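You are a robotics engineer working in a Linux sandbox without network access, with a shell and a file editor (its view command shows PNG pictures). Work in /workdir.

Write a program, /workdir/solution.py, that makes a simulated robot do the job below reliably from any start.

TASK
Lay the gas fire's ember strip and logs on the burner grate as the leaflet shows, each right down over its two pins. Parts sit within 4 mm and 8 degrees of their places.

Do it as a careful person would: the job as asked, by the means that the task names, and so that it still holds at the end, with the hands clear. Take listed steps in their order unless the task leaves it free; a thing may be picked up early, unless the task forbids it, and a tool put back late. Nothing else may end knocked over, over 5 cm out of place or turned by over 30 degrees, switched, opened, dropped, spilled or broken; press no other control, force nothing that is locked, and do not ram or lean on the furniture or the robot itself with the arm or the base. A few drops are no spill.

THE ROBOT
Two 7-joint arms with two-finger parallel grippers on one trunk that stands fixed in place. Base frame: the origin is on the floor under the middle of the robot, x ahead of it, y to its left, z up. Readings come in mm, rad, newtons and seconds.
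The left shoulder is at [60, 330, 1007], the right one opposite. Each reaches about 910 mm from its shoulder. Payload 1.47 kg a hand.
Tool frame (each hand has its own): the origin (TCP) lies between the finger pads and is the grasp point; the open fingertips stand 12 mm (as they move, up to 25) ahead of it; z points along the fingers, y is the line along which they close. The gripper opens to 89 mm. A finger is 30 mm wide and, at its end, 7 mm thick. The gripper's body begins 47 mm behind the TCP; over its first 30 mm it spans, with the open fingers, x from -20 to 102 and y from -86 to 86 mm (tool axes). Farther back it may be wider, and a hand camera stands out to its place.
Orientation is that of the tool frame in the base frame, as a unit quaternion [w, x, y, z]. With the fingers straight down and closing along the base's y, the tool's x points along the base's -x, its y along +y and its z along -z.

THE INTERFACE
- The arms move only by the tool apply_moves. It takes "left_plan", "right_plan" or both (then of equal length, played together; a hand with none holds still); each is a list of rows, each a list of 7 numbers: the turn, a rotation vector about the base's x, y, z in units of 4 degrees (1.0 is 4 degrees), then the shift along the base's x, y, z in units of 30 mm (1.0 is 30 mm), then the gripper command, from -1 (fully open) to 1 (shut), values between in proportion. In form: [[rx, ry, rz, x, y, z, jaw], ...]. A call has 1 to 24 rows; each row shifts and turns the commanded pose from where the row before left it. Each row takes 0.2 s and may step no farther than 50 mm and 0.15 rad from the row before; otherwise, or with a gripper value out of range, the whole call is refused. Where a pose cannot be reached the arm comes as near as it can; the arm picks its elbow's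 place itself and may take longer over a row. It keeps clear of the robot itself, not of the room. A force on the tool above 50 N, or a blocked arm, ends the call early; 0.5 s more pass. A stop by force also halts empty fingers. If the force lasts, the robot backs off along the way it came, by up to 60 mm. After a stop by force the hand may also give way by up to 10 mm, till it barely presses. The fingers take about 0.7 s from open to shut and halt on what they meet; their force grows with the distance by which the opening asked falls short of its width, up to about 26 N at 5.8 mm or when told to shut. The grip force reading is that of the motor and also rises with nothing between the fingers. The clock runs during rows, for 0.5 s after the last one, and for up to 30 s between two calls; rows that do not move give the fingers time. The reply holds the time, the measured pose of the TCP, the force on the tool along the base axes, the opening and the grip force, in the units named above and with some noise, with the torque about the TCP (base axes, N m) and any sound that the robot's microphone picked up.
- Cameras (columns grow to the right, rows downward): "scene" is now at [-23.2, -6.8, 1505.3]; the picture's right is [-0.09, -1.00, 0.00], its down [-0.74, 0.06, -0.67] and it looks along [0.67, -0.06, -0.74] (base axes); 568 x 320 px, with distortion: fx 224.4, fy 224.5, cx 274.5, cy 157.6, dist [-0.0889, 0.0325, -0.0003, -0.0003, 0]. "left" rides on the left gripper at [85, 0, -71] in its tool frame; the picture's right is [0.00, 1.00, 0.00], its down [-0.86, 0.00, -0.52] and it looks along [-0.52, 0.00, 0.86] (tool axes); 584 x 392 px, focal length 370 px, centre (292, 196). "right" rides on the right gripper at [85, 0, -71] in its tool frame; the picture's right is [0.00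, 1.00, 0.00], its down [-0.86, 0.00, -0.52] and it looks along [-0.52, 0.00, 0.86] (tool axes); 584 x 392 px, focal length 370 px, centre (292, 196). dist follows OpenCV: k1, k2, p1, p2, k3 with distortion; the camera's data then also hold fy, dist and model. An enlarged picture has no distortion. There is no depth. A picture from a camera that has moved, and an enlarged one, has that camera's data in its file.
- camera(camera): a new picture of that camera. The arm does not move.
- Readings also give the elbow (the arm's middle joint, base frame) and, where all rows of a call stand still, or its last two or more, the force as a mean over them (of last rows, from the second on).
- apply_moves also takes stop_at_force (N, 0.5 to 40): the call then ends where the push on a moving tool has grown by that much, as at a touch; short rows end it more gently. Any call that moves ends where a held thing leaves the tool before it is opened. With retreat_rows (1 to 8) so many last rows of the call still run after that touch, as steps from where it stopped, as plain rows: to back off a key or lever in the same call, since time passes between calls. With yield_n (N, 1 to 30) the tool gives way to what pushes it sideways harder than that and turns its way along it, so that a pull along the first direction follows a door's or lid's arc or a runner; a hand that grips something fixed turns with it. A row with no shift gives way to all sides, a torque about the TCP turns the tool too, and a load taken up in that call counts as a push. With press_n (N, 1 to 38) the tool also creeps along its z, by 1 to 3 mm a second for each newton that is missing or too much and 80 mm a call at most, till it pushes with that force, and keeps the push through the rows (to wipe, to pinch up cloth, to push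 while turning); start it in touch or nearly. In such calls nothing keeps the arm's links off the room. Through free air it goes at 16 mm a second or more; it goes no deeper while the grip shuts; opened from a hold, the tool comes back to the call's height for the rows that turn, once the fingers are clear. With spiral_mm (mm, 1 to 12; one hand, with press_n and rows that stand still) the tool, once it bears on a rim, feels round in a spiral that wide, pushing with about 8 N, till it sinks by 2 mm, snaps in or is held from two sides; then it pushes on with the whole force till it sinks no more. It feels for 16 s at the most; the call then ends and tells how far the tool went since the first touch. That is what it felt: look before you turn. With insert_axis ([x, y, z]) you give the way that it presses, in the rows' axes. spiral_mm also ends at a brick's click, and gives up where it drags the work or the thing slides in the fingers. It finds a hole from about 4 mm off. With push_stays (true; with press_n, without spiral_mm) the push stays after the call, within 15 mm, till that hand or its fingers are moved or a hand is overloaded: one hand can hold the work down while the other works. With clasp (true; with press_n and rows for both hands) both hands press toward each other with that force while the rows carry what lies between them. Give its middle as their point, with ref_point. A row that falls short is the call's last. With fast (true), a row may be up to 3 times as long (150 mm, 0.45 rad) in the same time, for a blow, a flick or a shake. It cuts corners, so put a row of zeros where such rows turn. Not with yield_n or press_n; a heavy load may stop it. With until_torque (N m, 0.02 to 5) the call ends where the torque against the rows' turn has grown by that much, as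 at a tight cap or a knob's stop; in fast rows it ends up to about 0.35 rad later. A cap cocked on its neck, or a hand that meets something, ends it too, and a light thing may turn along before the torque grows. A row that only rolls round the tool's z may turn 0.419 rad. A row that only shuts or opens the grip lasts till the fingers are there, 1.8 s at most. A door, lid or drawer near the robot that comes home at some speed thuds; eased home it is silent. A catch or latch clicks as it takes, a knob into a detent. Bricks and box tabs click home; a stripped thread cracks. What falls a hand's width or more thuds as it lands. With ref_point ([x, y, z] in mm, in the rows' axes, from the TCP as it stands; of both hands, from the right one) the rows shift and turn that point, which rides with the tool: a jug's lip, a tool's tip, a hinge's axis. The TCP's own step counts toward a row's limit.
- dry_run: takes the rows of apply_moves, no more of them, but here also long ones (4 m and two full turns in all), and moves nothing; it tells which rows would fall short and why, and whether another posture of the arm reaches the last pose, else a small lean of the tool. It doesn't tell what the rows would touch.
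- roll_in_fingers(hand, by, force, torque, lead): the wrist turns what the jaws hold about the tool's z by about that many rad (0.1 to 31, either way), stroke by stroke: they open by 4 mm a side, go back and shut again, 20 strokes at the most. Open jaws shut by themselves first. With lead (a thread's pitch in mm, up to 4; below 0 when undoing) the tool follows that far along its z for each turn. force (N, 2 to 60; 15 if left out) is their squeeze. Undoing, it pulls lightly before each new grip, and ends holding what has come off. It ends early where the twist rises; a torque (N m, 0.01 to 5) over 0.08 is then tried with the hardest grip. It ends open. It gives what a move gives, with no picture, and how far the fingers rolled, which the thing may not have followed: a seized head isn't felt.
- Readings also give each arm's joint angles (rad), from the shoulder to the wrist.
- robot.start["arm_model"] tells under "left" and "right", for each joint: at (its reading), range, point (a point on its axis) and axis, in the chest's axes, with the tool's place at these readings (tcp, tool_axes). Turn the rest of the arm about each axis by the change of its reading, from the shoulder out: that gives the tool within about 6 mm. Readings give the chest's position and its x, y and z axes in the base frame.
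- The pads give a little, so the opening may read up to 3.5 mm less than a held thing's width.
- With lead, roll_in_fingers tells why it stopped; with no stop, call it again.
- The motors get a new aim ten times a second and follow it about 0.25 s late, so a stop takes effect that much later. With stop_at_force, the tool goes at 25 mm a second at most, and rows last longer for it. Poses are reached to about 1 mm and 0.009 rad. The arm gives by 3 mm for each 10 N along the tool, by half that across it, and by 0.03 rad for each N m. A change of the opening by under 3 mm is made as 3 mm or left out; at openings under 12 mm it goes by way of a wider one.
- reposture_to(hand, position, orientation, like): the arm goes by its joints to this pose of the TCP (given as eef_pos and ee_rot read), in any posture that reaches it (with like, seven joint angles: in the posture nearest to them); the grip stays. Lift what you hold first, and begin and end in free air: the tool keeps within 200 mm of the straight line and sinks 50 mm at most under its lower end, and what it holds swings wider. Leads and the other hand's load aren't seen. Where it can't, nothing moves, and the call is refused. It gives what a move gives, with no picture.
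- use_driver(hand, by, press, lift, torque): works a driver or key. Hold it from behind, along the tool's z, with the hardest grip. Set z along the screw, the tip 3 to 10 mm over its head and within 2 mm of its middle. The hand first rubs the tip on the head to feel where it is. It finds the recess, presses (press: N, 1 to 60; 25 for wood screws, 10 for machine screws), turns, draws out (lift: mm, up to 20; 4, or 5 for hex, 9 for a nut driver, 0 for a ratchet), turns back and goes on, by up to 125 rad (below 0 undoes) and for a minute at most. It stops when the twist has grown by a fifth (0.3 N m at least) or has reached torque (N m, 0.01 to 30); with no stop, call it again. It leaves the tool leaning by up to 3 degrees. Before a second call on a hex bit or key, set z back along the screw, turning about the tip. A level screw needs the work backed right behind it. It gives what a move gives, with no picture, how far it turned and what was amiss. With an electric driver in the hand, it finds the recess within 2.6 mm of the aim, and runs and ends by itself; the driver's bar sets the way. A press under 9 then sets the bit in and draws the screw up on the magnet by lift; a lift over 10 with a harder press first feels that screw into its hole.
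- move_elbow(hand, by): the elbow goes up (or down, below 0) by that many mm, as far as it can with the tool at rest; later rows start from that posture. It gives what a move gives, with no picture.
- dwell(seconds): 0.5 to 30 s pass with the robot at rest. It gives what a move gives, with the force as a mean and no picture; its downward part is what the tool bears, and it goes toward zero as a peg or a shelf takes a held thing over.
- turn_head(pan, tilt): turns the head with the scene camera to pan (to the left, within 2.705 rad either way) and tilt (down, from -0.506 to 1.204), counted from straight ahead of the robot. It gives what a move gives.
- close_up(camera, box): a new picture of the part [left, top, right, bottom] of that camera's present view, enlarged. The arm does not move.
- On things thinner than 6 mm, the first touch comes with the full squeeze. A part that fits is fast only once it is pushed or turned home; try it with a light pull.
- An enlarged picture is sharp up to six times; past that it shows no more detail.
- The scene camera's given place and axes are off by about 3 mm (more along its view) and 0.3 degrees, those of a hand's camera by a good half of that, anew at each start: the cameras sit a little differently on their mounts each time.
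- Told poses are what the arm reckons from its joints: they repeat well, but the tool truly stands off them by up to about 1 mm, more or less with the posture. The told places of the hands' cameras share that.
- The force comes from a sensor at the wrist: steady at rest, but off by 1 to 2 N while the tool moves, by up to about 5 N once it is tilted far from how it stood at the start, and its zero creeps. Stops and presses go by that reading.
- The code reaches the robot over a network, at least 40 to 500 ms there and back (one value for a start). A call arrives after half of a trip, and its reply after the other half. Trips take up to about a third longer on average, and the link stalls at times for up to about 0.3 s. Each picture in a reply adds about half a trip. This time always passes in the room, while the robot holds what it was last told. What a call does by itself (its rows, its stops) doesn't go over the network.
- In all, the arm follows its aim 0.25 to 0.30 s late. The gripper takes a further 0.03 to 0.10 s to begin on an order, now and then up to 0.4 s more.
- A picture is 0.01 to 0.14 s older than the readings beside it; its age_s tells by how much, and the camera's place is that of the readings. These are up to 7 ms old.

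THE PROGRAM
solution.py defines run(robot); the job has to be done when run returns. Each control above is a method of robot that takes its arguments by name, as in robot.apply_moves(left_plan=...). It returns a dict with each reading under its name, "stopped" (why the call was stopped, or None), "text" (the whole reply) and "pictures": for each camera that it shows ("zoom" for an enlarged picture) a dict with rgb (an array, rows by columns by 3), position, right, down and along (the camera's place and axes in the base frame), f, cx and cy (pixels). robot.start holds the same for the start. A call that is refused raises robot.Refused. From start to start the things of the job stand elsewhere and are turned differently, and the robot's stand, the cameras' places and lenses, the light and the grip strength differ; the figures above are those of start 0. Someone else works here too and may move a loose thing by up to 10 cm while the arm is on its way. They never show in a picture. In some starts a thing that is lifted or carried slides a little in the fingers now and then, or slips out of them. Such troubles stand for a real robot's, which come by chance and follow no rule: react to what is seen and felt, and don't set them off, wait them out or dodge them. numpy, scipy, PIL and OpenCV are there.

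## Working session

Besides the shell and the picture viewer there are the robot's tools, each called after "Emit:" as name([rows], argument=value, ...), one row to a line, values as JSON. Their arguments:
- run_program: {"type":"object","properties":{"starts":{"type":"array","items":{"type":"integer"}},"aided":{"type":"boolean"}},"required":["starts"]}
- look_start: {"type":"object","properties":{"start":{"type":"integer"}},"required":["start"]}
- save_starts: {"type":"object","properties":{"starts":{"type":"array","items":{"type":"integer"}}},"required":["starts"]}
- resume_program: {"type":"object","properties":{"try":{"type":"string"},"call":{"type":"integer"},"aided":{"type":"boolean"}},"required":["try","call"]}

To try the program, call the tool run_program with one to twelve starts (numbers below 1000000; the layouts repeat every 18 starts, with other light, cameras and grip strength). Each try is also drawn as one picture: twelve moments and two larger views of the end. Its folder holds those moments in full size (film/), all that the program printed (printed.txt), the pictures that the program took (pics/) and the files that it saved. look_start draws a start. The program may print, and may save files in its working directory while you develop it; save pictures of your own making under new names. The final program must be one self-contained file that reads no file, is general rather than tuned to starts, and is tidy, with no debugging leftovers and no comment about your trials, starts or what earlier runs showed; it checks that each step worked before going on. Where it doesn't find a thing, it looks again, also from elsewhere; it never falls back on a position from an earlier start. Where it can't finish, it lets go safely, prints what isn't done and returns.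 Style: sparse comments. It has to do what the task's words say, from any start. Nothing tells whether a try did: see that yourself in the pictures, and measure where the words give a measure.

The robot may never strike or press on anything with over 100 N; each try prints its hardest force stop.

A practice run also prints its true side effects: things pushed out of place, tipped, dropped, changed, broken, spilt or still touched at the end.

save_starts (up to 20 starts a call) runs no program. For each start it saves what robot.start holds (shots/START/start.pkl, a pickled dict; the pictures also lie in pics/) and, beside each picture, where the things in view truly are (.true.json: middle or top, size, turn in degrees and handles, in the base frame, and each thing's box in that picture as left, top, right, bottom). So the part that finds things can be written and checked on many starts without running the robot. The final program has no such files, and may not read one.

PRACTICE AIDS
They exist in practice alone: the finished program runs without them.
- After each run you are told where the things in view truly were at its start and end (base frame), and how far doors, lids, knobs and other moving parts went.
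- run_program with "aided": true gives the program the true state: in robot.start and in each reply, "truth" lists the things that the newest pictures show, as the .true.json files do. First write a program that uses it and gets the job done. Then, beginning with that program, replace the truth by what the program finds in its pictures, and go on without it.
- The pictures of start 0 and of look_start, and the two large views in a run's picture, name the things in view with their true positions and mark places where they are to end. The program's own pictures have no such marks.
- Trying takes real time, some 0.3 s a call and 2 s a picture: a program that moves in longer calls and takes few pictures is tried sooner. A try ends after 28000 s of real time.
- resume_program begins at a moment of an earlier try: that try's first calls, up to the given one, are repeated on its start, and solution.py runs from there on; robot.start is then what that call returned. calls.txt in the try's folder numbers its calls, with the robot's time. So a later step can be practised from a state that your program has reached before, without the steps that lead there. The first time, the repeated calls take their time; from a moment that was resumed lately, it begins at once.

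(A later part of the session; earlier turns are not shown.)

Emit:
run_program(starts=[10], aided=true)

```text
start 10: the program ran to its end; ended at 5 s after 8 calls; force stops 0; side effects: none; picture: runs/003_start10/film.png
truly, at the start (base frame, mm): burner grate middle [696.0, -63.0, 778.0], turned -94.0 degrees; ember strip middle [699.0, 280.0, 751.0], turned 2.0 degrees; long oak log middle [742.0, 200.0, 773.0], turned -1.0 degrees; charred log middle [732.0, -601.0, 773.0], turned -87.0 degrees; split log middle [647.0, -314.0, 773.0], turned -1.0 degrees; birch log middle [665.0, -411.0, 767.0], turned -1.0 degrees; grey log middle [656.0, 377.0, 767.0], turned 23.0 degrees; thin branch middle [878.0, -445.0, 753.0], turned 97.0 degrees
truly, at the end (base frame, mm): burner grate middle [696.0, -63.0, 778.0], turned -94.0 degrees; ember strip middle [699.0, 280.0, 751.0], turned 2.0 degrees; long oak log middle [742.0, 200.0, 773.0], turned -1.0 degrees; charred log middle [732.0, -601.0, 773.0], turned -87.0 degrees; split log middle [647.0, -314.0, 773.0], turned -1.0 degrees; birch log middle [665.0, -411.0, 767.0], turned -1.0 degrees; grey log middle [656.0, 377.0, 767.0], turned 23.0 degrees; thin branch middle [878.0, -445.0, 753.0], turned 97.0 degrees
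3.60 times; it has an f, cx and cy of its own
{'position': array([-2.2100e+01,  4.0000e-01,  1.5065e+03]), 'right': array([ 0.0047, -1.    ,  0.    ]), 'down': array([-0.7288, -0.0034, -0.6847]), 'along': array([ 0.6847,  0.0032, -0.7288]), 'f': 1015.0, 'cx': 211.8, 'cy': 440.1, 'age_s': 0.047, 'rgb': (319, 568, 3)}
{'position': array([-2.2100e+01,  4.0000e-01,  1.5065e+03]), 'right': array([ 0.0047, -1.    ,  0.    ]), 'down': array([-0.7288, -0.0034, -0.6847]), 'along': array([ 0.6847,  0.0032, -0.7288]), 'f': 2426.3, 'cx': 323.0, 'cy': 938.2, 'age_s': 0.042, 'rgb': (319, 568, 3)}
{'position': array([-2.2100e+01,  4.0000e-01,  1.5065e+03]), 'right': array([ 0.0047, -1.    ,  0.    ]), 'down': array([-0.7288, -0.0034, -0.6847]), 'along': array([ 0.6847,  0.0032, -0.7288]), 'f': 2392.1, 'cx': -126.2, 'cy': 930.2, 'age_s': 0.033, 'rgb': (319, 568, 3)}
{'position': array([-2.2100e+01,  4.0000e-01,  1.5065e+03]), 'right': array([ 0.0047, -1.    ,  0.    ]), 'down': array([-0.7288, -0.0034, -0.6847]), 'along': array([ 0.6847,  0.0032, -0.7288]), 'f': 2473.4, 'cx': 323.8, 'cy': 649.7, 'age_s': 0.051, 'rgb': (319, 568, 3)}
{'position': array([-2.2100e+01,  4.0000e-01,  1.5065e+03]), 'right': array([ 0.0047, -1.    ,  0.    ]), 'down': array([-0.7288, -0.0034, -0.6847]), 'along': array([ 0.6847,  0.0032, -0.7288]), 'f': 2443.8, 'cx': -132.4, 'cy': 645.8, 'age_s': 0.043, 'rgb': (319, 568, 3)}
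{'position': array([-2.2100e+01,  4.0000e-01,  1.5065e+03]), 'right': array([ 0.0047, -1.    ,  0.    ]), 'down': array([-0.7288, -0.0034, -0.6847]), 'along': array([ 0.6847,  0.0032, -0.7288]), 'f': 2426.3, 'cx': 445.0, 'cy': 938.2, 'age_s': 0.041, 'rgb': (319, 568, 3)}
{'position': array([-2.2100e+01,  4.0000e-01,  1.5065e+03]), 'right': array([ 0.0047, -1.    ,  0.    ]), 'down': array([-0.7288, -0.0034, -0.6847]), 'along': array([ 0.6847,  0.0032, -0.7288]), 'f': 2426.3, 'cx': 200.7, 'cy': 938.2, 'age_s': 0.049, 'rgb': (319, 568, 3)}
{'position': array([-2.2100e+01,  4.0000e-01,  1.5065e+03]), 'right': array([ 0.0047, -1.    ,  0.    ]), 'down': array([-0.7288, -0.0034, -0.6847]), 'along': array([ 0.6847,  0.0032, -0.7288]), 'f': 1441.4, 'cx': 203.6, 'cy': 193.5, 'age_s': 0.03, 'rgb': (319, 568, 3)}
```

```bash
cd /workdir; ls -R runs/003_start10; cat runs/003_start10/calls.txt; cat > mont.py <<'EOF'
import sys,numpy as np
from PIL import Image
def mont(files,out,cols=2,scale=1):
    ims=[Image.open(f).convert('RGB') for f in files]
    ims=[i.resize((int(i.width*scale),int(i.height*scale)),Image.LANCZOS) for i in ims]
    w=max(i.width for i in ims);h=max(i.height for i in ims)
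    rows=(len(ims)+cols-1)//cols
    M=Image.new('RGB',(w*cols,h*rows))
    for k,i in enumerate(ims): M.paste(i,((k%cols)*w,(k//cols)*h))
    M.save(out)
if __name__=='__main__':
    mont(sys.argv[4:],sys.argv[1],int(sys.argv[2]),float(sys.argv[3]))
EOF
python3 mont.py pics/m.png 2 1.5 $(ls runs/003_start10/pics/*zoom*.png)
```

```text
runs/003_start10:
calls.txt
film
film.png
pics
printed.txt
solution.py

runs/003_start10/film:
00_0s.png
01_0s.png
02_0s.png
03_0s.png
04_0s.png
05_0s.png
06_5s.png
07_5s.png
08_5s.png
09_5s.png
10_5s.png
11_5s.png

runs/003_start10/pics:
000_left.json
000_left.png
000_right.json
000_right.png
000_scene.json
000_scene.png
001_zoom.json
001_zoom.png
002_zoom.json
002_zoom.png
003_zoom.json
003_zoom.png
004_zoom.json
004_zoom.png
005_zoom.json
005_zoom.png
006_zoom.json
006_zoom.png
007_zoom.json
007_zoom.png
008_zoom.json
008_zoom.png
1 0.2 s close_up
2 0.8 s close_up
3 1.4 s close_up
4 1.9 s close_up
5 2.5 s close_up
6 3.0 s close_up
7 3.6 s close_up
8 4.2 s close_up
```

View /workdir/pics/m.png

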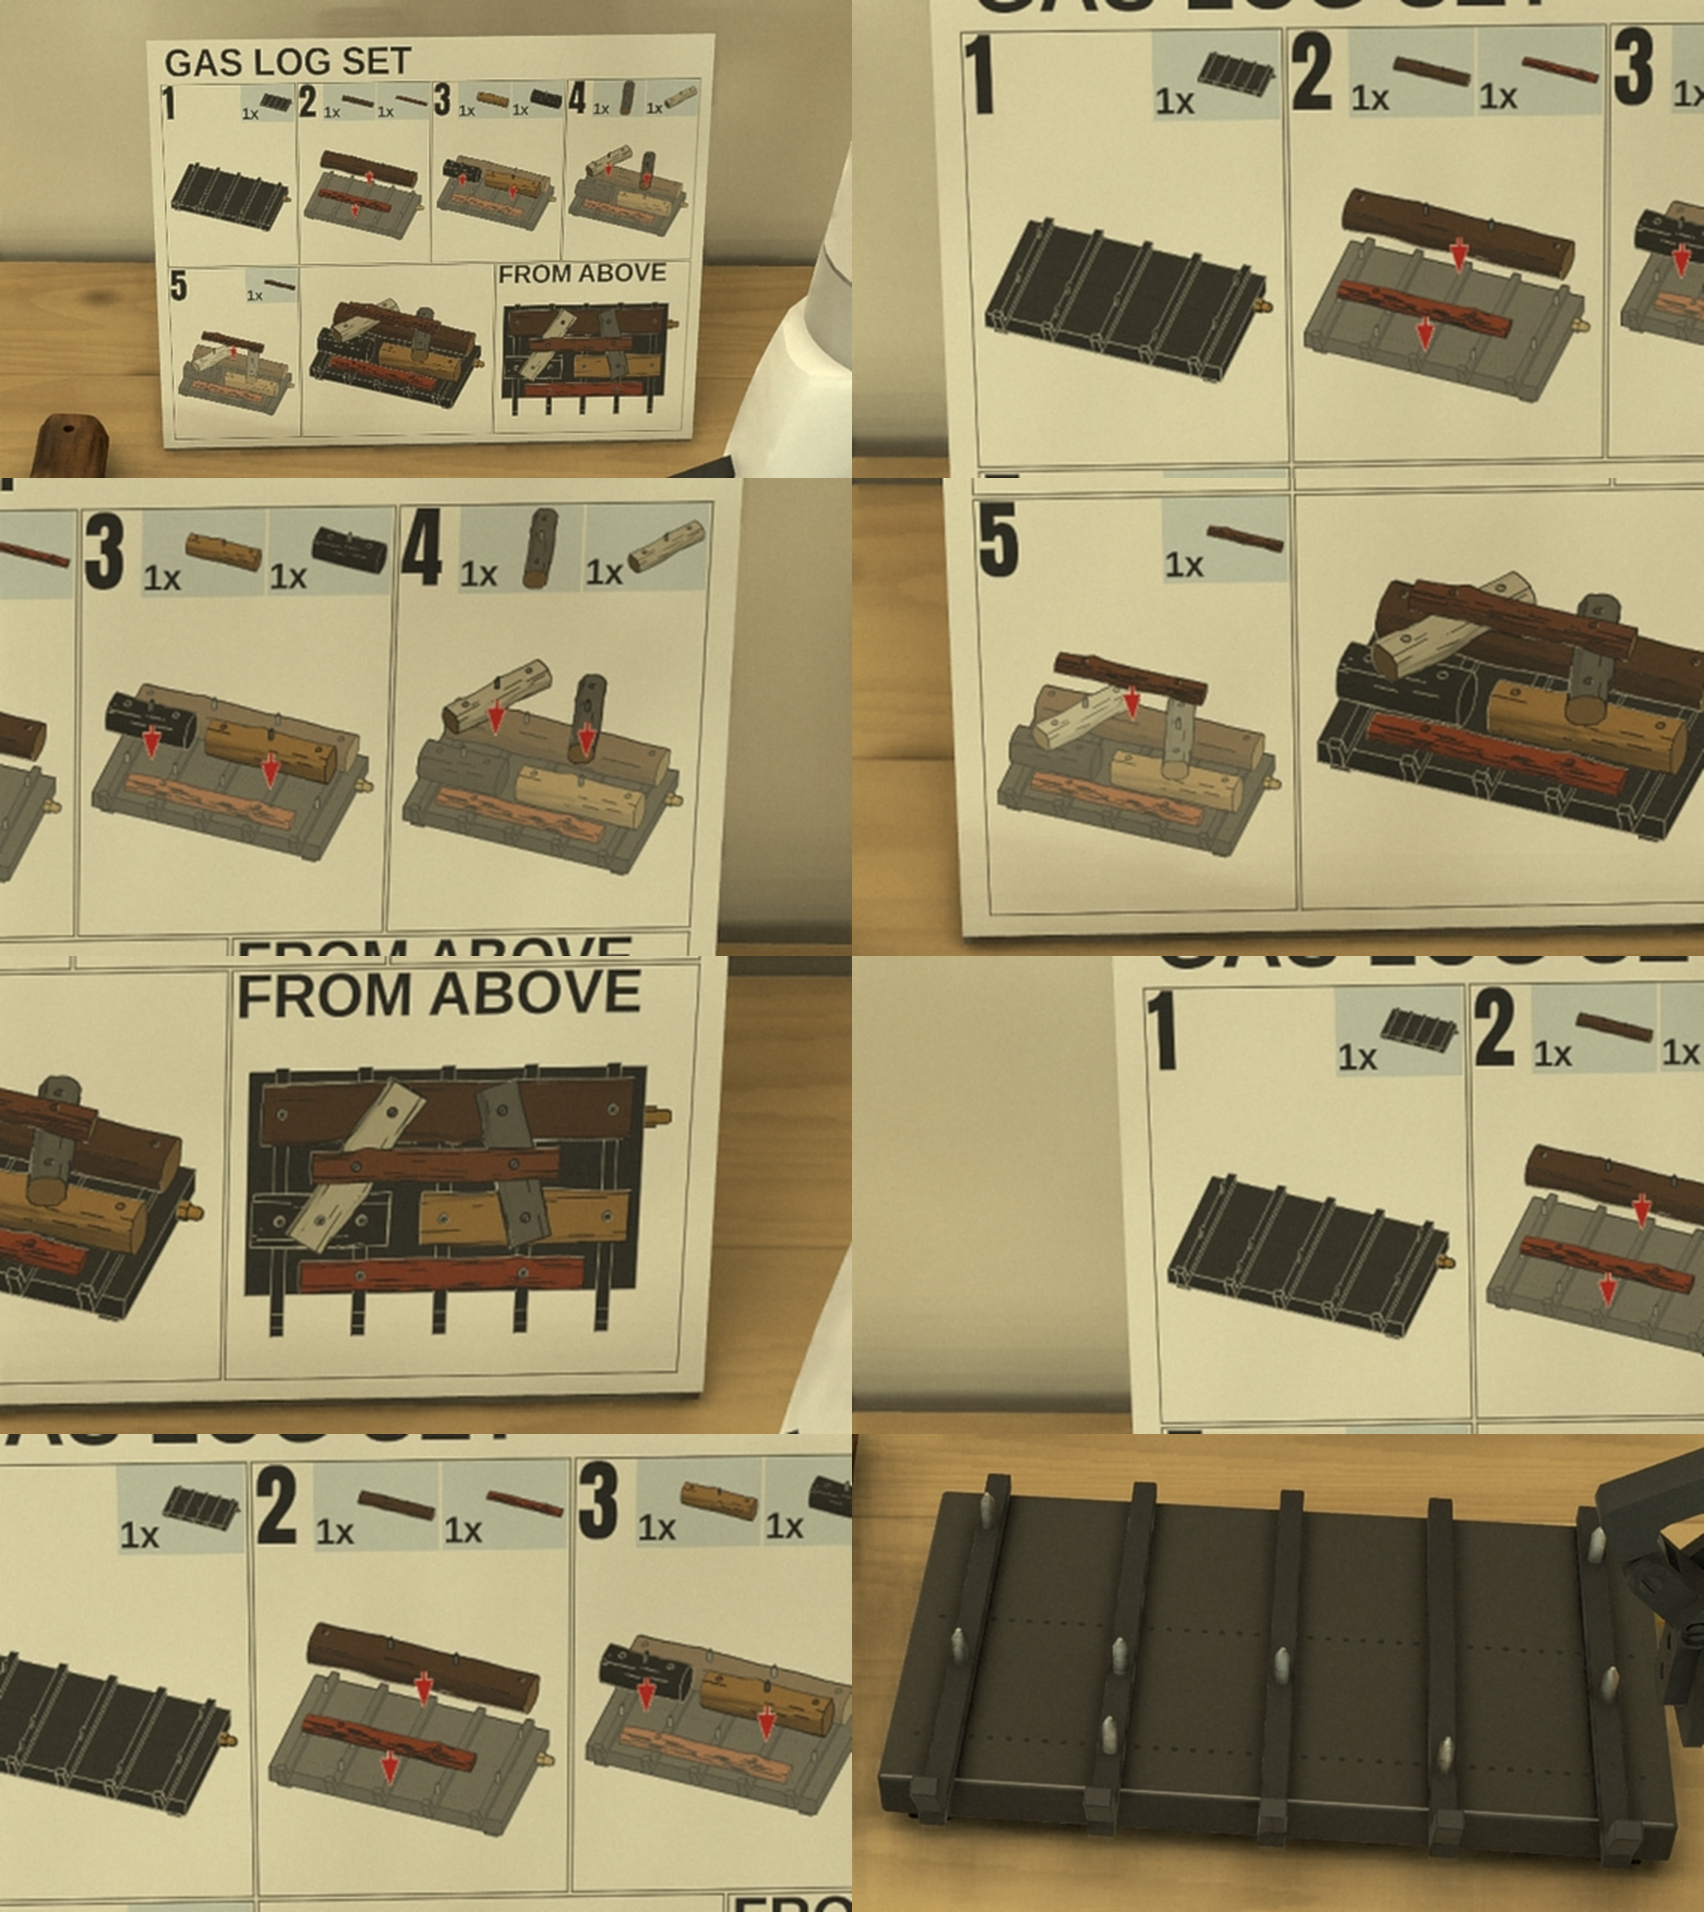

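View /workdir/runs/003_start10/film.png

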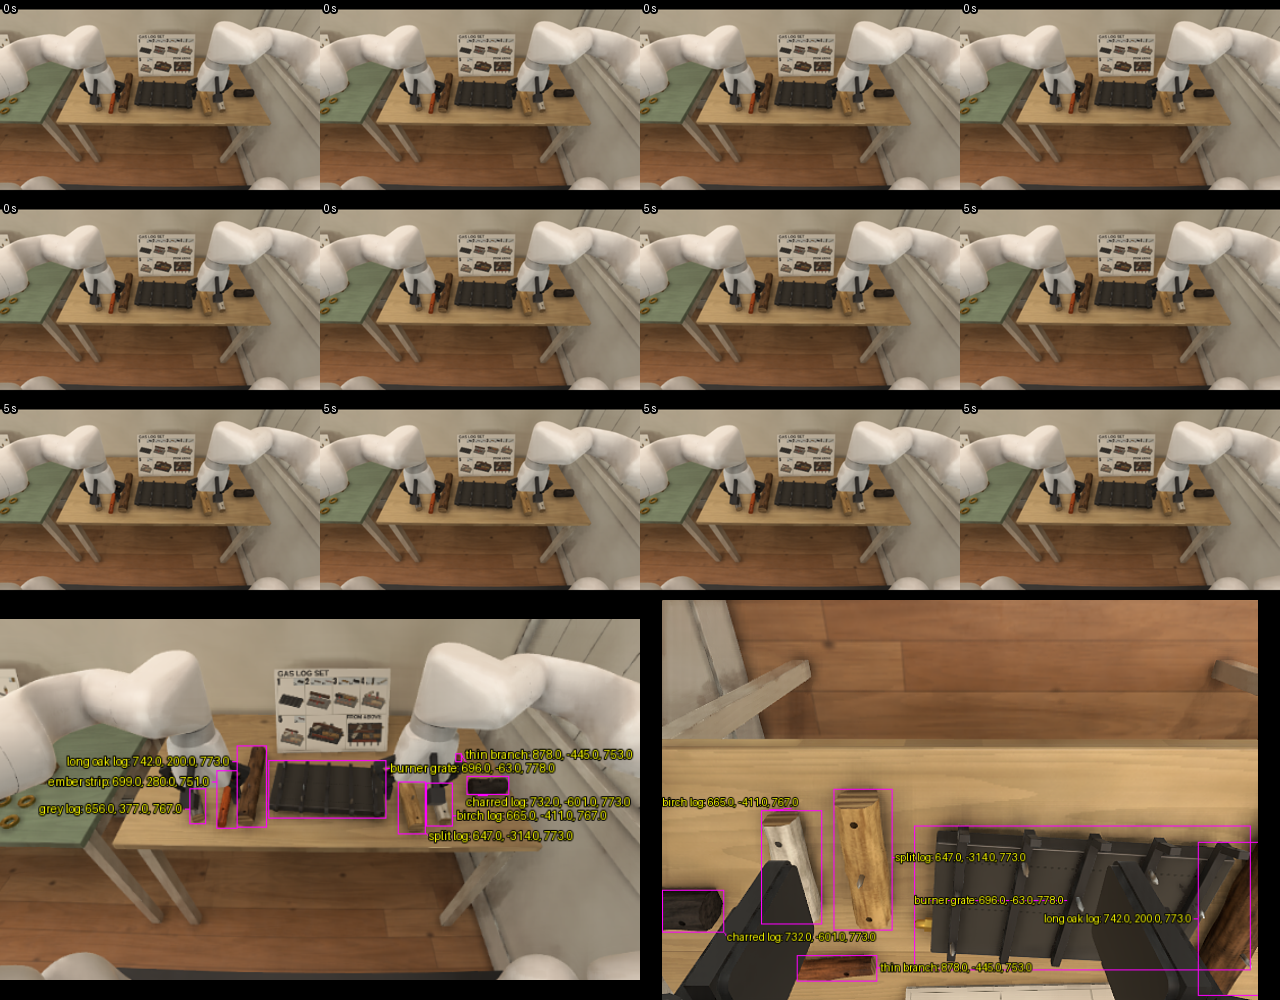

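```bash
cd /workdir; cat > solution.py <<'EOF'
import numpy as np, pickle, time, os
from scipy.spatial.transform import Rotation as Rot
LOG=[]
def q2R(q): return Rot.from_quat([q[1],q[2],q[3],q[0]]).as_matrix()
def Rz(a): return Rot.from_rotvec([0,0,a]).as_matrix()
DOWN=np.diag([-1.,1,-1])
def run(robot):
    st=[robot.start]
    print(os.getcwd()); print(robot.start.get('truth'))
    def go(hand,p,R,jaw=-1,**kw):
        s=st[0]; p0=np.array(s[hand+'_eef_pos']); R0=q2R(s[hand+'_ee_rot'])
        d=np.array(p)-p0; w=Rot.from_matrix(R@R0.T).as_rotvec()
        n=int(max(1,np.ceil(np.linalg.norm(d)/45),np.ceil(np.linalg.norm(w)/0.14)))
        rows=[list(np.degrees(w)/4/n)+list(d/30/n)+[jaw]]*n
        t=time.time()
        print('dry',robot.dry_run(**{hand+'_plan':rows}), time.time()-t)
        t=time.time()
        r=robot.apply_moves(**{hand+'_plan':rows},**kw); st[0]=r
        print(hand,p,r[hand+'_eef_pos'],r['stopped'],list(r['pictures']),time.time()-t, r[hand+'_joint angles'])
        LOG.append(r)
        return r
    def zoom(c,box):
        t=time.time()
        r=robot.close_up(camera=c,box=box); LOG.append(r); print(list(r), time.time()-t)
    r=go('right',[560,-314,950],DOWN); print(r['text'])
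    zoom('right',[146,98,438,294])
    r=go('right',[640,-350,900],DOWN)
    zoom('right',[146,50,438,246])
    r=go('right',[640,-350,900],Rz(np.pi/2)@DOWN)
    zoom('right',[146,50,438,246])
    r=go('right',[680,-80,940],DOWN)
    zoom('right',[146,50,438,246])
    r=go('right',[800,-330,940],DOWN); print(r['text'])
    r=robot.apply_moves(right_plan=[[0,0,0,-1,0,0,-1]]); st[0]=r; print(r['text'])
    r=go('right',[700,-600,900],DOWN)
    zoom('right',[146,50,438,246])
    r=go('left',[720,240,900],DOWN)
    zoom('left',[146,50,438,246])
    r=go('left',[660,370,880],DOWN)
    zoom('left',[146,50,438,246])
    r=robot.camera(camera='scene'); print(list(r), r['text'])
    r=robot.turn_head(pan=-0.5,tilt=0.8); print(list(r['pictures']), r['text'])
    r=robot.dwell(seconds=0.5); print(list(r['pictures']), r['text'])
EOF
```

```text
(no output)
```

Emit:
run_program(starts=[10], aided=true)

```text
start 10: the program ran to its end; ended at 31 s after 27 calls; force stops 0; side effects: none; picture: runs/004_start10/film.png
truly, at the start (base frame, mm): burner grate middle [696.0, -63.0, 778.0], turned -94.0 degrees; ember strip middle [699.0, 280.0, 751.0], turned 2.0 degrees; long oak log middle [742.0, 200.0, 773.0], turned -1.0 degrees; charred log middle [732.0, -601.0, 773.0], turned -87.0 degrees; split log middle [647.0, -314.0, 773.0], turned -1.0 degrees; birch log middle [665.0, -411.0, 767.0], turned -1.0 degrees; grey log middle [656.0, 377.0, 767.0], turned 23.0 degrees; thin branch middle [878.0, -445.0, 753.0], turned 97.0 degrees
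truly, at the end (base frame, mm): burner grate middle [696.0, -63.0, 778.0], turned -94.0 degrees; ember strip middle [699.0, 280.0, 751.0], turned 2.0 degrees; long oak log middle [742.0, 200.0, 773.0], turned -1.0 degrees; charred log middle [732.0, -601.0, 773.0], turned -87.0 degrees; split log middle [647.0, -314.0, 773.0], turned -1.0 degrees; birch log middle [665.0, -411.0, 767.0], turned -1.0 degrees; grey log middle [656.0, 377.0, 767.0], turned 23.0 degrees; thin branch middle [878.0, -445.0, 753.0], turned 97.0 degrees
73.0], 'size': [190.0, 47.0, 67.0], 'yaw': -1.0, 'tilt': 0, 'foot_top_z': [740.0, 807.0]}, {'name': 'birch log', 'centre': [665.0, -411.0, 767.0], 'size': [165.0, 39.0, 55.0], 'yaw': -1.0, 'tilt': 0, 'foot_top_z': [740.0, 795.0]}, {'name': 'grey log', 'centre': [656.0, 377.0, 767.0], 'size': [145.0, 39.0, 55.0], 'yaw': 23.0, 'tilt': 0, 'foot_top_z': [740.0, 795.0]}, {'name': 'thin branch', 'centre': [878.0, -445.0, 753.0], 'size': [225.0, 29.0, 26.0], 'yaw': 97.0, 'tilt': 0, 'foot_top_z': [740.0, 766.0]}, {'name': 'leaflet', 'centre': [1027.0, -75.0, 873.0], 'size': [420.0, 193.0, 265.0], 'yaw': -88.0, 'tilt': 0, 'foot_top_z': [740.0, 1005.0]}], 'pictures': {}} 0.3190431594848633
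left [660, 370, 880] [659.8, 371.0, 880.9] None [] 1.0820426940917969 [-0.38, 0.552, 0.393, 1.581, -0.234, 1.054, -3.06]
['stopped', 'text', '2.00 times; it has an f, cx and cy of its own', 'truth', 'pictures'] 0.5944051742553711
['stopped', 'text', 'taken', 'truth', 'pictures'] taken
[] t: 29.3
left_eef_pos: [659.7, 370.1, 880.6]
left_ee_rot: [0.0, -0.002, 1.0, 0.0]
left_ft_force: [0.2, 0.1, 0.4]
left_moment: [-0.03, 0.02, 0.0]
left_opening: 88.8
left_grasp_force: 0.1
left_joint angles: [-0.379, 0.552, 0.393, 1.583, -0.234, 1.054, -3.061]
left_elbow: [248.9, 383.7, 1230.9]
right_eef_pos: [701.8, -555.4, 904.7]
right_ee_rot: [0.003, 0.002, 1.0, 0.0]
right_ft_force: [-0.1, 0.1, 0.1]
right_moment: [-0.01, -0.02, 0.0]
right_opening: 88.8
right_grasp_force: 0.0
right_joint angles: [2.292, -1.415, -1.361, 0.918, -1.574, 1.826, -3.054]
right_elbow: [288.8, -512.0, 1063.2]
chest position: [-0.2, -0.0, 1007.0]
chest axes: [[1.0, 0.0, 0.0], [0.0, 1.0, 0.0], [0.0, 0.0, 1.0]]
head pan, tilt: [-0.499, 0.799]
[] t: 30.8
left_eef_pos: [659.7, 370.1, 880.6]
left_ee_rot: [0.0, -0.002, 1.0, 0.0]
left_ft_force: [0.2, -0.1, 0.2]
left_mean force: [0.12, -0.04, 0.12]
left_moment: [0.01, 0.03, 0.0]
left_opening: 88.8
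left_grasp_force: 0.1
left_joint angles: [-0.379, 0.552, 0.393, 1.583, -0.234, 1.054, -3.061]
left_elbow: [248.9, 383.7, 1230.9]
right_eef_pos: [701.8, -555.5, 904.7]
right_ee_rot: [0.003, 0.002, 1.0, 0.0]
right_ft_force: [0.1, -0.2, 0.4]
right_mean force: [0.03, -0.09, 0.33]
right_moment: [0.02, 0.01, 0.0]
right_opening: 88.8
right_grasp_force: 0.1
right_joint angles: [2.292, -1.415, -1.361, 0.918, -1.574, 1.826, -3.054]
right_elbow: [288.8, -512.0, 1063.2]
chest position: [-0.2, -0.0, 1007.0]
chest axes: [[1.0, 0.0, 0.0], [0.0, 1.0, 0.0], [0.0, 0.0, 1.0]]
head pan, tilt: [-0.499, 0.799]
```

```bash
cd /workdir; cut -c1-420 runs/004_start10/printed.txt | head -90; ls runs/004_start10/pics; cat runs/004_start10/calls.txt
```

```text
/workdir/runs/004_start10
[{'name': 'burner grate', 'centre': [696.0, -63.0, 778.0], 'size': [384.0, 241.0, 76.0], 'yaw': -94.0, 'tilt': 0, 'foot_top_z': [740.0, 816.0]}, {'name': 'ember strip', 'centre': [699.0, 280.0, 751.0], 'size': [260.0, 28.0, 22.0], 'yaw': 2.0, 'tilt': 0, 'foot_top_z': [740.0, 762.0]}, {'name': 'long oak log', 'centre': [742.0, 200.0, 773.0], 'size': [335.0, 53.0, 67.0], 'yaw': -1.0, 'tilt': 0, 'foot_top_z': [740.0, 80
dry {'stopped': None, 'text': 'every row is in reach', 'every row is in reach': '', 'truth': [{'name': 'burner grate', 'centre': [696.0, -63.0, 778.0], 'size': [384.0, 241.0, 76.0], 'yaw': -94.0, 'tilt': 0, 'foot_top_z': [740.0, 816.0]}, {'name': 'ember strip', 'centre': [699.0, 280.0, 751.0], 'size': [260.0, 28.0, 22.0], 'yaw': 2.0, 'tilt': 0, 'foot_top_z': [740.0, 762.0]}, {'name': 'long oak log', 'centre': [742.0,
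right [560, -314, 950] [559.5, -314.1, 950.5] None [] 1.1021363735198975 [1.957, -0.442, -1.759, 1.927, -0.471, 1.173, -2.768]
t: 2.2
left_eef_pos: [415.8, 203.5, 1045.8]
left_ee_rot: [0.001, 0.001, 1.0, 0.001]
left_ft_force: [0.0, -0.3, 0.3]
left_moment: [0.05, 0.0, 0.0]
left_opening: 88.8
left_grasp_force: 0.1
left_joint angles: [0.665, -0.36, -0.271, 2.161, -0.099, 1.33, -2.71]
left_elbow: [25.0, 376.1, 1299.0]
right_eef_pos: [559.5, -314.1, 950.5]
right_ee_rot: [-0.002, -0.001, 1.0, 0.0]
right_ft_force: [-0.3, 0.2, -0.1]
right_moment: [-0.03, -0.06, -0.01]
right_opening: 88.8
right_grasp_force: 0.0
right_joint angles: [1.957, -0.442, -1.759, 1.927, -0.471, 1.173, -2.768]
right_elbow: [158.0, -435.0, 1268.0]
right joints allow a turn about the tool's z of: [6.109, -0.524]
chest position: [-0.2, 0.1, 1007.0]
chest axes: [[1.0, 0.0001, 0.0], [-0.0001, 1.0, 0.0], [0.0, 0.0, 1.0]]
head pan, tilt: [0.005, 0.817]
['stopped', 'text', '2.00 times; it has an f, cx and cy of its own', 'truth', 'pictures'] 0.7426121234893799
dry {'stopped': None, 'text': 'every row is in reach', 'every row is in reach': '', 'truth': [{'name': 'burner grate', 'centre': [696.0, -63.0, 778.0], 'size': [384.0, 241.0, 76.0], 'yaw': -94.0, 'tilt': 0, 'foot_top_z': [740.0, 816.0]}, {'name': 'ember strip', 'centre': [699.0, 280.0, 751.0], 'size': [260.0, 28.0, 22.0], 'yaw': 2.0, 'tilt': 0, 'foot_top_z': [740.0, 762.0]}, {'name': 'long oak log', 'centre': [742.0,
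right [640, -350, 900] [640.2, -349.2, 899.7] None [] 0.8928298950195312 [2.295, -0.714, -2.07, 1.63, -0.661, 1.206, -2.77]
['stopped', 'text', '2.00 times; it has an f, cx and cy of its own', 'truth', 'pictures'] 0.7370352745056152
dry {'stopped': None, 'text': 'right hand would fall short: row 5, 6, 7, 8, 9, 10, 11, 12 (row 5: joint 7 at its end (1 is at the shoulder); short by 0.0 mm and 0.087 rad; another posture of the arm reaches the last pose)', 'right hand would fall short': 'row 5, 6, 7, 8, 9, 10, 11, 12 (row 5: joint 7 at its end (1 is at the shoulder); short by 0.0 mm and 0.087 rad; another posture of the arm reaches the last pose)', 
right [640, -350, 900] [640.0, -349.7, 899.2] None [] 1.1670126914978027 [2.19, -1.461, -1.319, 1.576, -1.456, 1.813, -3.061]
['stopped', 'text', '2.00 times; it has an f, cx and cy of its own', 'truth', 'pictures'] 0.8010439872741699
dry {'stopped': None, 'text': 'every row is in reach', 'every row is in reach': '', 'truth': [{'name': 'burner grate', 'centre': [696.0, -63.0, 778.0], 'size': [384.0, 241.0, 76.0], 'yaw': -94.0, 'tilt': 0, 'foot_top_z': [740.0, 816.0]}, {'name': 'ember strip', 'centre': [699.0, 280.0, 751.0], 'size': [260.0, 28.0, 22.0], 'yaw': 2.0, 'tilt': 0, 'foot_top_z': [740.0, 762.0]}, {'name': 'long oak log', 'centre': [742.0,
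right [680, -80, 940] [679.0, -80.2, 940.7] None [] 1.3612596988677979 [2.99, -1.295, -1.468, 0.923, -1.401, 1.819, -2.33]
['stopped', 'text', '2.00 times; it has an f, cx and cy of its own', 'truth', 'pictures'] 0.7592301368713379
dry {'stopped': None, 'text': 'right hand would fall short: row 5, 6, 7 (row 5: joint 1 at its end (1 is at the shoulder); short by 30.0 mm and 0.0 rad; no clear posture reaches the last pose from here; it does with the tool turned by [0.367, -0.367, 0.0] rad about the base axes)', 'right hand would fall short': 'row 5, 6, 7 (row 5: joint 1 at its end (1 is at the shoulder); short by 30.0 mm and 0.0 rad; no clear pos
right [800, -330, 940] [752.4, -232.6, 940.1] None [] 1.541778326034546 [3.061, -1.286, -1.567, 0.419, -1.457, 1.826, -2.786]
t: 14.7
left_eef_pos: [415.6, 203.2, 1045.6]
left_ee_rot: [0.001, 0.002, 1.0, 0.001]
left_ft_force: [0.1, -0.4, 0.0]
left_moment: [0.05, 0.01, 0.0]
left_opening: 88.8
left_grasp_force: 0.0
left_joint angles: [0.665, -0.36, -0.271, 2.161, -0.099, 1.33, -2.71]
left_elbow: [25.0, 376.1, 1299.0]
right_eef_pos: [752.4, -232.6, 940.1]
right_ee_rot: [0.003, 0.002, 1.0, 0.0]
right_ft_force: [0.0, 0.2, 0.3]
right_moment: [-0.03, 0.0, -0.01]
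right_opening: 88.8
right_grasp_force: 0.1
right_joint angles: [3.061, -1.286, -1.567, 0.419, -1.457, 1.826, -2.786]
right_elbow: [344.1, -300.3, 1088.9]
right hand out of reach, approached as far as the arm can: row 5 (row 5: joint 1 at its end (1 is at the shoulder); short by 30.0 mm and 0.0 rad)
right joints allow a turn about the tool's z of: [5.76, -0.175]
chest position: [-0.2, -0.0, 1007.0]
chest axes: [[1.0, 0.0, 0.0], [0.0, 1.0, 0.0], [0.0, 0.0, 1.0]]
head pan, tilt: [0.005, 0.817]
t: 16.2
left_eef_pos: [415.6, 203.2, 1045.6]
left_ee_rot: [0.0, 0.002, 1.0, 0.001]
left_ft_force: [0.2, -0.2, 0.2]
left_moment: [0.03, 0.02, 0.0]
left_opening: 88.8
left_grasp_force: 0.1
left_joint angles: [0.665, -0.36, -0.271, 2.161, -0.099, 1.33, -2.71]
left_elbow: [24.9, 375.0, 1299.1]
right_eef_pos: [722.6, -232.6, 939.9]
right_ee_rot: [0.003, 0.002, 1.0, 0.0]
right_ft_force: [0.0, 0.2, 0.4]
right_moment: [-0.02, -0.01, -0.01]
right_opening: 88.8
right_grasp_force: 0.0
right_joint angles: [2.751, -1.286, -1.487, 0.93, -1.393, 1.799, -2.567]
right_elbow: [338.8, -388.1, 1092.9]
right joints allow a turn about the tool's z of: [5.585, -0.349]
chest position: [-0.2, -0.0, 1007.0]
chest axes: [[1.0, -0.0001, 0.0], [0.0001, 1.0, 0.0], [0.0, 0.0, 1.0]]
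head pan, tilt: [0.005, 0.817]
dry {'stopped': None, 'text': 'right hand would fall short: row 8, 9 (row 8: joint 7 at its end (1 is at the shoulder); short by 4.0 mm and 0.0 rad; another posture of the arm reaches the last pose)', 'right hand would fall short': 'row 8, 9 (row 8: joint 7 at its end (1 is at the shoulder); short by 4.0 mm and 0.0 rad; another posture of the arm reaches the last pose)', 'truth': [{'name': 'burner grate', 'centre': [
right [700, -600, 900] [701.8, -554.5, 905.8] None [] 1.9549565315246582 [2.293, -1.415, -1.358, 0.916, -1.573, 1.827, -3.056]
['stopped', 'text', '2.00 times; it has an f, cx and cy of its own', 'truth', 'pictures'] 0.8610928058624268
dry {'stopped': None, 'text': 'every row is in reach', 'every row is in reach': '', 'truth': [{'name': 'burner grate', 'centre': [696.0, -63.0, 778.0], 'size': [384.0, 241.0, 76.0], 'yaw': -94.0, 'tilt': 0, 'foot_top_z': [740.0, 816.0]}, {'name': 'ember strip', 'centre': [699.0, 280.0, 751.0], 'size': [260.0, 28.0, 22.0], 'yaw': 2.0, 'tilt': 0, 'foot_top_z': [740.0, 762.0]}, {'name': 'long oak log', 'centre': [742.0,
left [720, 240, 900] [719.6, 239.7, 901.0] None [] 1.8640556335449219 [0.232, 0.768, -0.161, 1.129, 0.117, 1.253, -3.065]
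['stopped', 'text', '2.00 times; it has an f, cx and cy of its own', 'truth', 'pictures'] 0.7373368740081787
dry {'stopped': None, 'text': 'every row is in reach', 'every row is in reach': '', 'truth': [{'name': 'burner grate', 'centre': [696.0, -63.0, 778.0], 'size': [384.0, 241.0, 76.0], 'yaw': -94.0, 'tilt': 0, 'foot_top_z': [740.0, 816.0]}, {'name': 'ember strip', 'centre': [699.0, 280.0, 751.0], 'size': [260.0, 28.0, 22.0], 'yaw': 2.0, 'tilt': 0, 'foot_top_z': [740.0, 762.0]}, {'name': 'long oak log', 'centre': [742.0,
left [660, 370, 880] [659.8, 371.0, 880.9] None [] 1.0820426940917969 [-0.38, 0.552, 0.393, 1.581, -0.234, 1.054, -3.06]
['stopped', 'text', '2.00 times; it has an f, cx and cy of its own', 'truth', 'pictures'] 0.5944051742553711
['stopped', 'text', 'taken', 'truth', 'pictures'] taken
000_left.json
000_left.png
000_right.json
000_right.png
000_scene.json
000_scene.png
003_zoom.json
003_zoom.png
006_zoom.json
006_zoom.png
010_zoom.json
010_zoom.png
014_zoom.json
014_zoom.png
021_zoom.json
021_zoom.png
025_zoom.json
025_zoom.png
028_zoom.json
028_zoom.png
029_scene.json
029_scene.png
1 0.2 s dry_run
2 2.2 s apply_moves
3 2.6 s close_up
4 3.1 s dry_run
5 4.7 s apply_moves
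6 5.2 s close_up
7 5.8 s dry_run
8 7.7 s apply_moves
9 8.1 s close_up
10 8.7 s dry_run
11 11.2 s apply_moves
12 11.6 s close_up
13 12.2 s dry_run
14 14.7 s apply_moves
15 16.2 s apply_moves
16 16.6 s dry_run
17 19.2 s apply_moves
18 19.6 s close_up
19 20.2 s dry_run
20 23.5 s apply_moves
21 23.8 s close_up
22 24.4 s dry_run
23 26.3 s apply_moves
24 26.7 s close_up
25 27.4 s camera
26 29.3 s turn_head
27 30.8 s dwell
```

```bash
cd /workdir; python3 mont.py pics/m.png 3 1 $(ls runs/004_start10/pics/*zoom*.png)
```

```text
(no output)
```

View /workdir/pics/m.png

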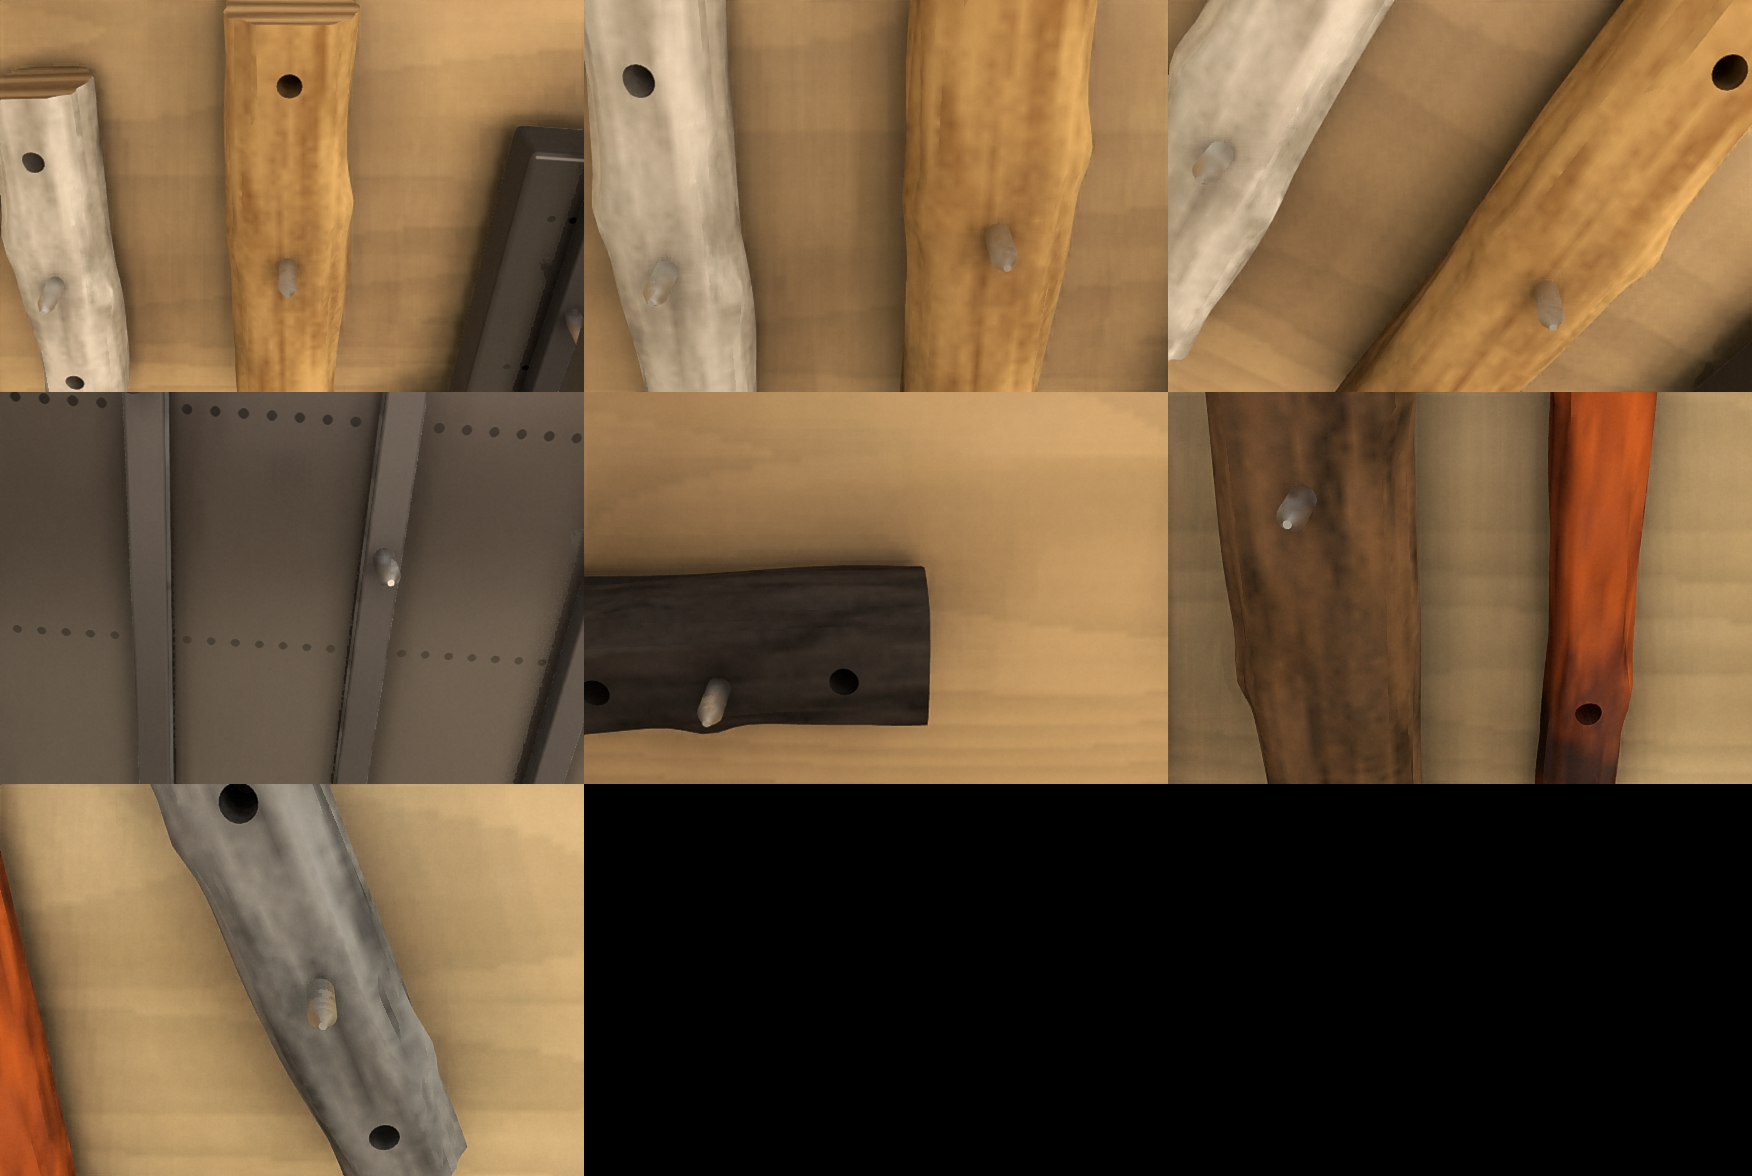

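```bash
mkdir -p /workdir/dev; cd /workdir; cat > dev/base0.py <<'EOF'
import numpy as np, pickle, time
from scipy.spatial.transform import Rotation

UP = np.array([0.0, 0.0, 1.0])
SIDE = {"left": 1.0, "right": -1.0}

def rot(v): return Rotation.from_rotvec(v).as_matrix()
def rotvec(R): return Rotation.from_matrix(R).as_rotvec()
def unit(v): return v / np.linalg.norm(v, axis=-1, keepdims=True)
def pose(R=np.eye(3), p=(0, 0, 0)):
    T = np.eye(4); T[:3, :3] = R; T[:3, 3] = p
    return T
def toolR(yaw, pitch=0., roll=0.):
    "yaw: heading of tool x (camera side); pitch>0 raises the camera side; roll about heading"
    yaw,pitch,roll=np.radians([yaw,pitch,roll])
    return rot([0,0,yaw]) @ rot([roll,0,0]) @ rot([0,-pitch,0]) @ np.diag([1.,-1,-1])

class Arm:
    def __init__(self, model, chest):
        self.at = np.array(model["at"]); self.range = np.array(model["range"])
        self.point = np.array(model["point"]) + chest
        self.axis = unit(np.array(model["axis"]))
        self.tool = pose(np.array(model["tool_axes"]).T, np.array(model["tcp"]) + chest)
    def fk(self, q):
        R, p = np.eye(3), np.zeros(3); P=[]; A=[]
        turns = rot(self.axis * (q - self.at)[:, None])
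        for c, a, t in zip(self.point, self.axis, turns):
            P.append(R @ c + p); A.append(R @ a)
            p = p + R @ (c - t @ c); R = R @ t
        return pose(R, p) @ self.tool, np.array(P), np.array(A)
    def ik(self, T, q=None):
        rest=np.array([0,.5,0,1.4,0,1.2,0.])
        q = rest.copy() if q is None else np.array(q)
        W = np.array([0.05,0,1,0,.5,0,0])
        for i in range(80):
            F, P, A = self.fk(q)
            e = np.r_[(T[:3,3]-F[:3,3])/300, rotvec(T[:3,:3]@F[:3,:3].T)]
            J = np.vstack([np.cross(A, F[:3,3]-P).T/300, A.T])
            Ji = J.T @ np.linalg.inv(J@J.T + 1e-3*np.eye(6))
            d = Ji@e
            if i<60:
                n=np.linalg.svd(J)[2][-1]; d -= .5*n*(n@(W*q))
            q = q + d*min(1, .3/(np.abs(d).max()+1e-9))
            q[3]=max(q[3],.5)
        q[6]=(q[6]+np.pi)%(2*np.pi)-np.pi
        return q, np.linalg.norm(e)*300

class Rig:
    def __init__(self, robot):
        self.robot=robot; self.s=robot.start
        self.arm={h:Arm(robot.start['arm_model'][h], np.array(robot.start['chest position'])) for h in SIDE}
        self.jaw={h:-1. for h in SIDE}; self.shots=[]; self.truth={}
        self.note(robot.start)
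    def note(self,r):
        for t in r.get('truth',[]): self.truth[t['name']]=t
    def tcp(self,h):
        w,x,y,z=self.s[h+'_ee_rot']
        return pose(Rotation.from_quat([x,y,z,w]).as_matrix(), self.s[h+'_eef_pos'])
    def show(self,h,tag=''):
        s=self.s
        print(tag,h,'t',s['t'],s[h+'_eef_pos'],s[h+'_ee_rot'],'F',s[h+'_ft_force'],s.get(h+'_mean force'),s[h+'_moment'],'open',s[h+'_opening'],s[h+'_grasp_force'],'q',s[h+'_joint angles'],s['stopped'],
          [l for l in s['text'].split('\n') if not l.startswith(('t:','left_','right_','chest','head')) and 'joints allow' not in l])
    def swing(self,h,T):
        q,e=self.arm[h].ik(T)
        x,y,z,w=Rotation.from_matrix(T[:3,:3]).as_quat()
        t=time.time()
        try:
            self.s=self.robot.reposture_to(hand=h,position=T[:3,3].tolist(),orientation=[w,x,y,z],like=q.tolist())
        except self.robot.Refused as ex:
            print('refused',ex, q.round(2), e); return False
        self.show(h,f'swing {q.round(2)} {e:.1f} {time.time()-t:.1f}s'); return True
    def line(self,h,T=None,opening=None,step=40,turn=.13,still=0,**kw):
        if opening is not None: self.jaw[h]=float(np.clip(1-2*opening/88.8,-1,1))
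        T0=self.tcp(h)
        if T is None: T=T0
        d=T[:3,3]-T0[:3,3]; w=rotvec(T[:3,:3]@T0[:3,:3].T)
        n=int(max(1,np.ceil(np.linalg.norm(d)/step),np.ceil(np.linalg.norm(w)/turn)))
        rows=[(np.degrees(w)/4/n).tolist()+(d/30/n).tolist()+[self.jaw[h]]]*n+[[0]*6+[self.jaw[h]]]*still
        for i in range(0,len(rows),24):
            self.s=self.robot.apply_moves(**{h+'_plan':rows[i:i+24]},**kw)
            if self.s['stopped']: break
        self.show(h,'line')
    def pic(self,c,box=None,tag=''):
        r=self.robot.camera(camera=c) if box is None else self.robot.close_up(camera=c,box=[float(b) for b in box])
        self.note(r)
        p=dict(list(r['pictures'].values())[0]); p.update(cam=c,tag=tag,box=box,truth=dict(self.truth),state={k:v for k,v in self.s.items() if k not in('pictures','text','truth')})
        self.shots.append(p); return p
    def save(self):
        pickle.dump(self.shots,open('shots.pkl','wb'))
EOF
cat > dev/e1.py <<'EOF'
def run(robot):
    g=Rig(robot)
    for h in SIDE:
        g.swing(h,pose(toolR(SIDE[h]*40,10),[400,SIDE[h]*560,1000]))
    g.pic('scene')
    h='right'
    g.swing(h,pose(toolR(0,20),[650,-314,900]))
    for i in range(3): g.line(h,still=1)
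    for i in range(4):
        g.s=robot.apply_moves(right_plan=[[0,0,0,0.01,0,0,-1]]); g.show(h,'tiny')
    for i in range(2):
        g.s=robot.apply_moves(right_plan=[[0,0,0,0,1.5,0,-1]]); g.show(h,'big')
        g.s=robot.apply_moves(right_plan=[[0,0,0,0,-1.5,0,-1]]); g.show(h,'big')
        for k in range(3): p=g.pic(h); print(p['position'],p['along'])
    g.line(h,still=1)
    for name,w,hh in [('split log',47,45),('birch log',39,33)]:
      for pitch,roll in [(0,0),(25,0),(0,12),(0,22),(0,32)]:
        g.pic(h)
        t=g.truth[name]; print('BEFORE',t)
        R=toolR(t['yaw'],pitch,-roll if name[0]=='s' else roll)
        c=np.r_[t['centre'][:2],740+hh/2]
        low=15*np.sin(np.radians(pitch))+(w/2+6+7)*np.sin(np.radians(roll))
        depth=min(10,(hh/2-3-low)/-R[2,2])
        p=c+R[:,2]*(depth-23.5)
        print(name,pitch,roll,'depth',depth)
        if depth<-1: continue
        g.line(h,pose(R,p+[0,0,70]),opening=w+12)
        g.pic(h)
        g.line(h,pose(R,p-R[:,2]*35))
        g.line(h,pose(R,p),stop_at_force=6)
        g.line(h,opening=0,still=2)
        g.pic(h)
        g.line(h,pose(R,p+[0,0,25]),step=10,still=3)
        g.pic(h); print('HELD',g.truth[name])
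        g.line(h,pose(R,p),stop_at_force=5)
        g.line(h,opening=w+12,still=1)
        g.line(h,pose(R,p-R[:,2]*70))
    g.save()
EOF
cat dev/base0.py dev/e1.py > solution.py
```

```text
(no output)
```

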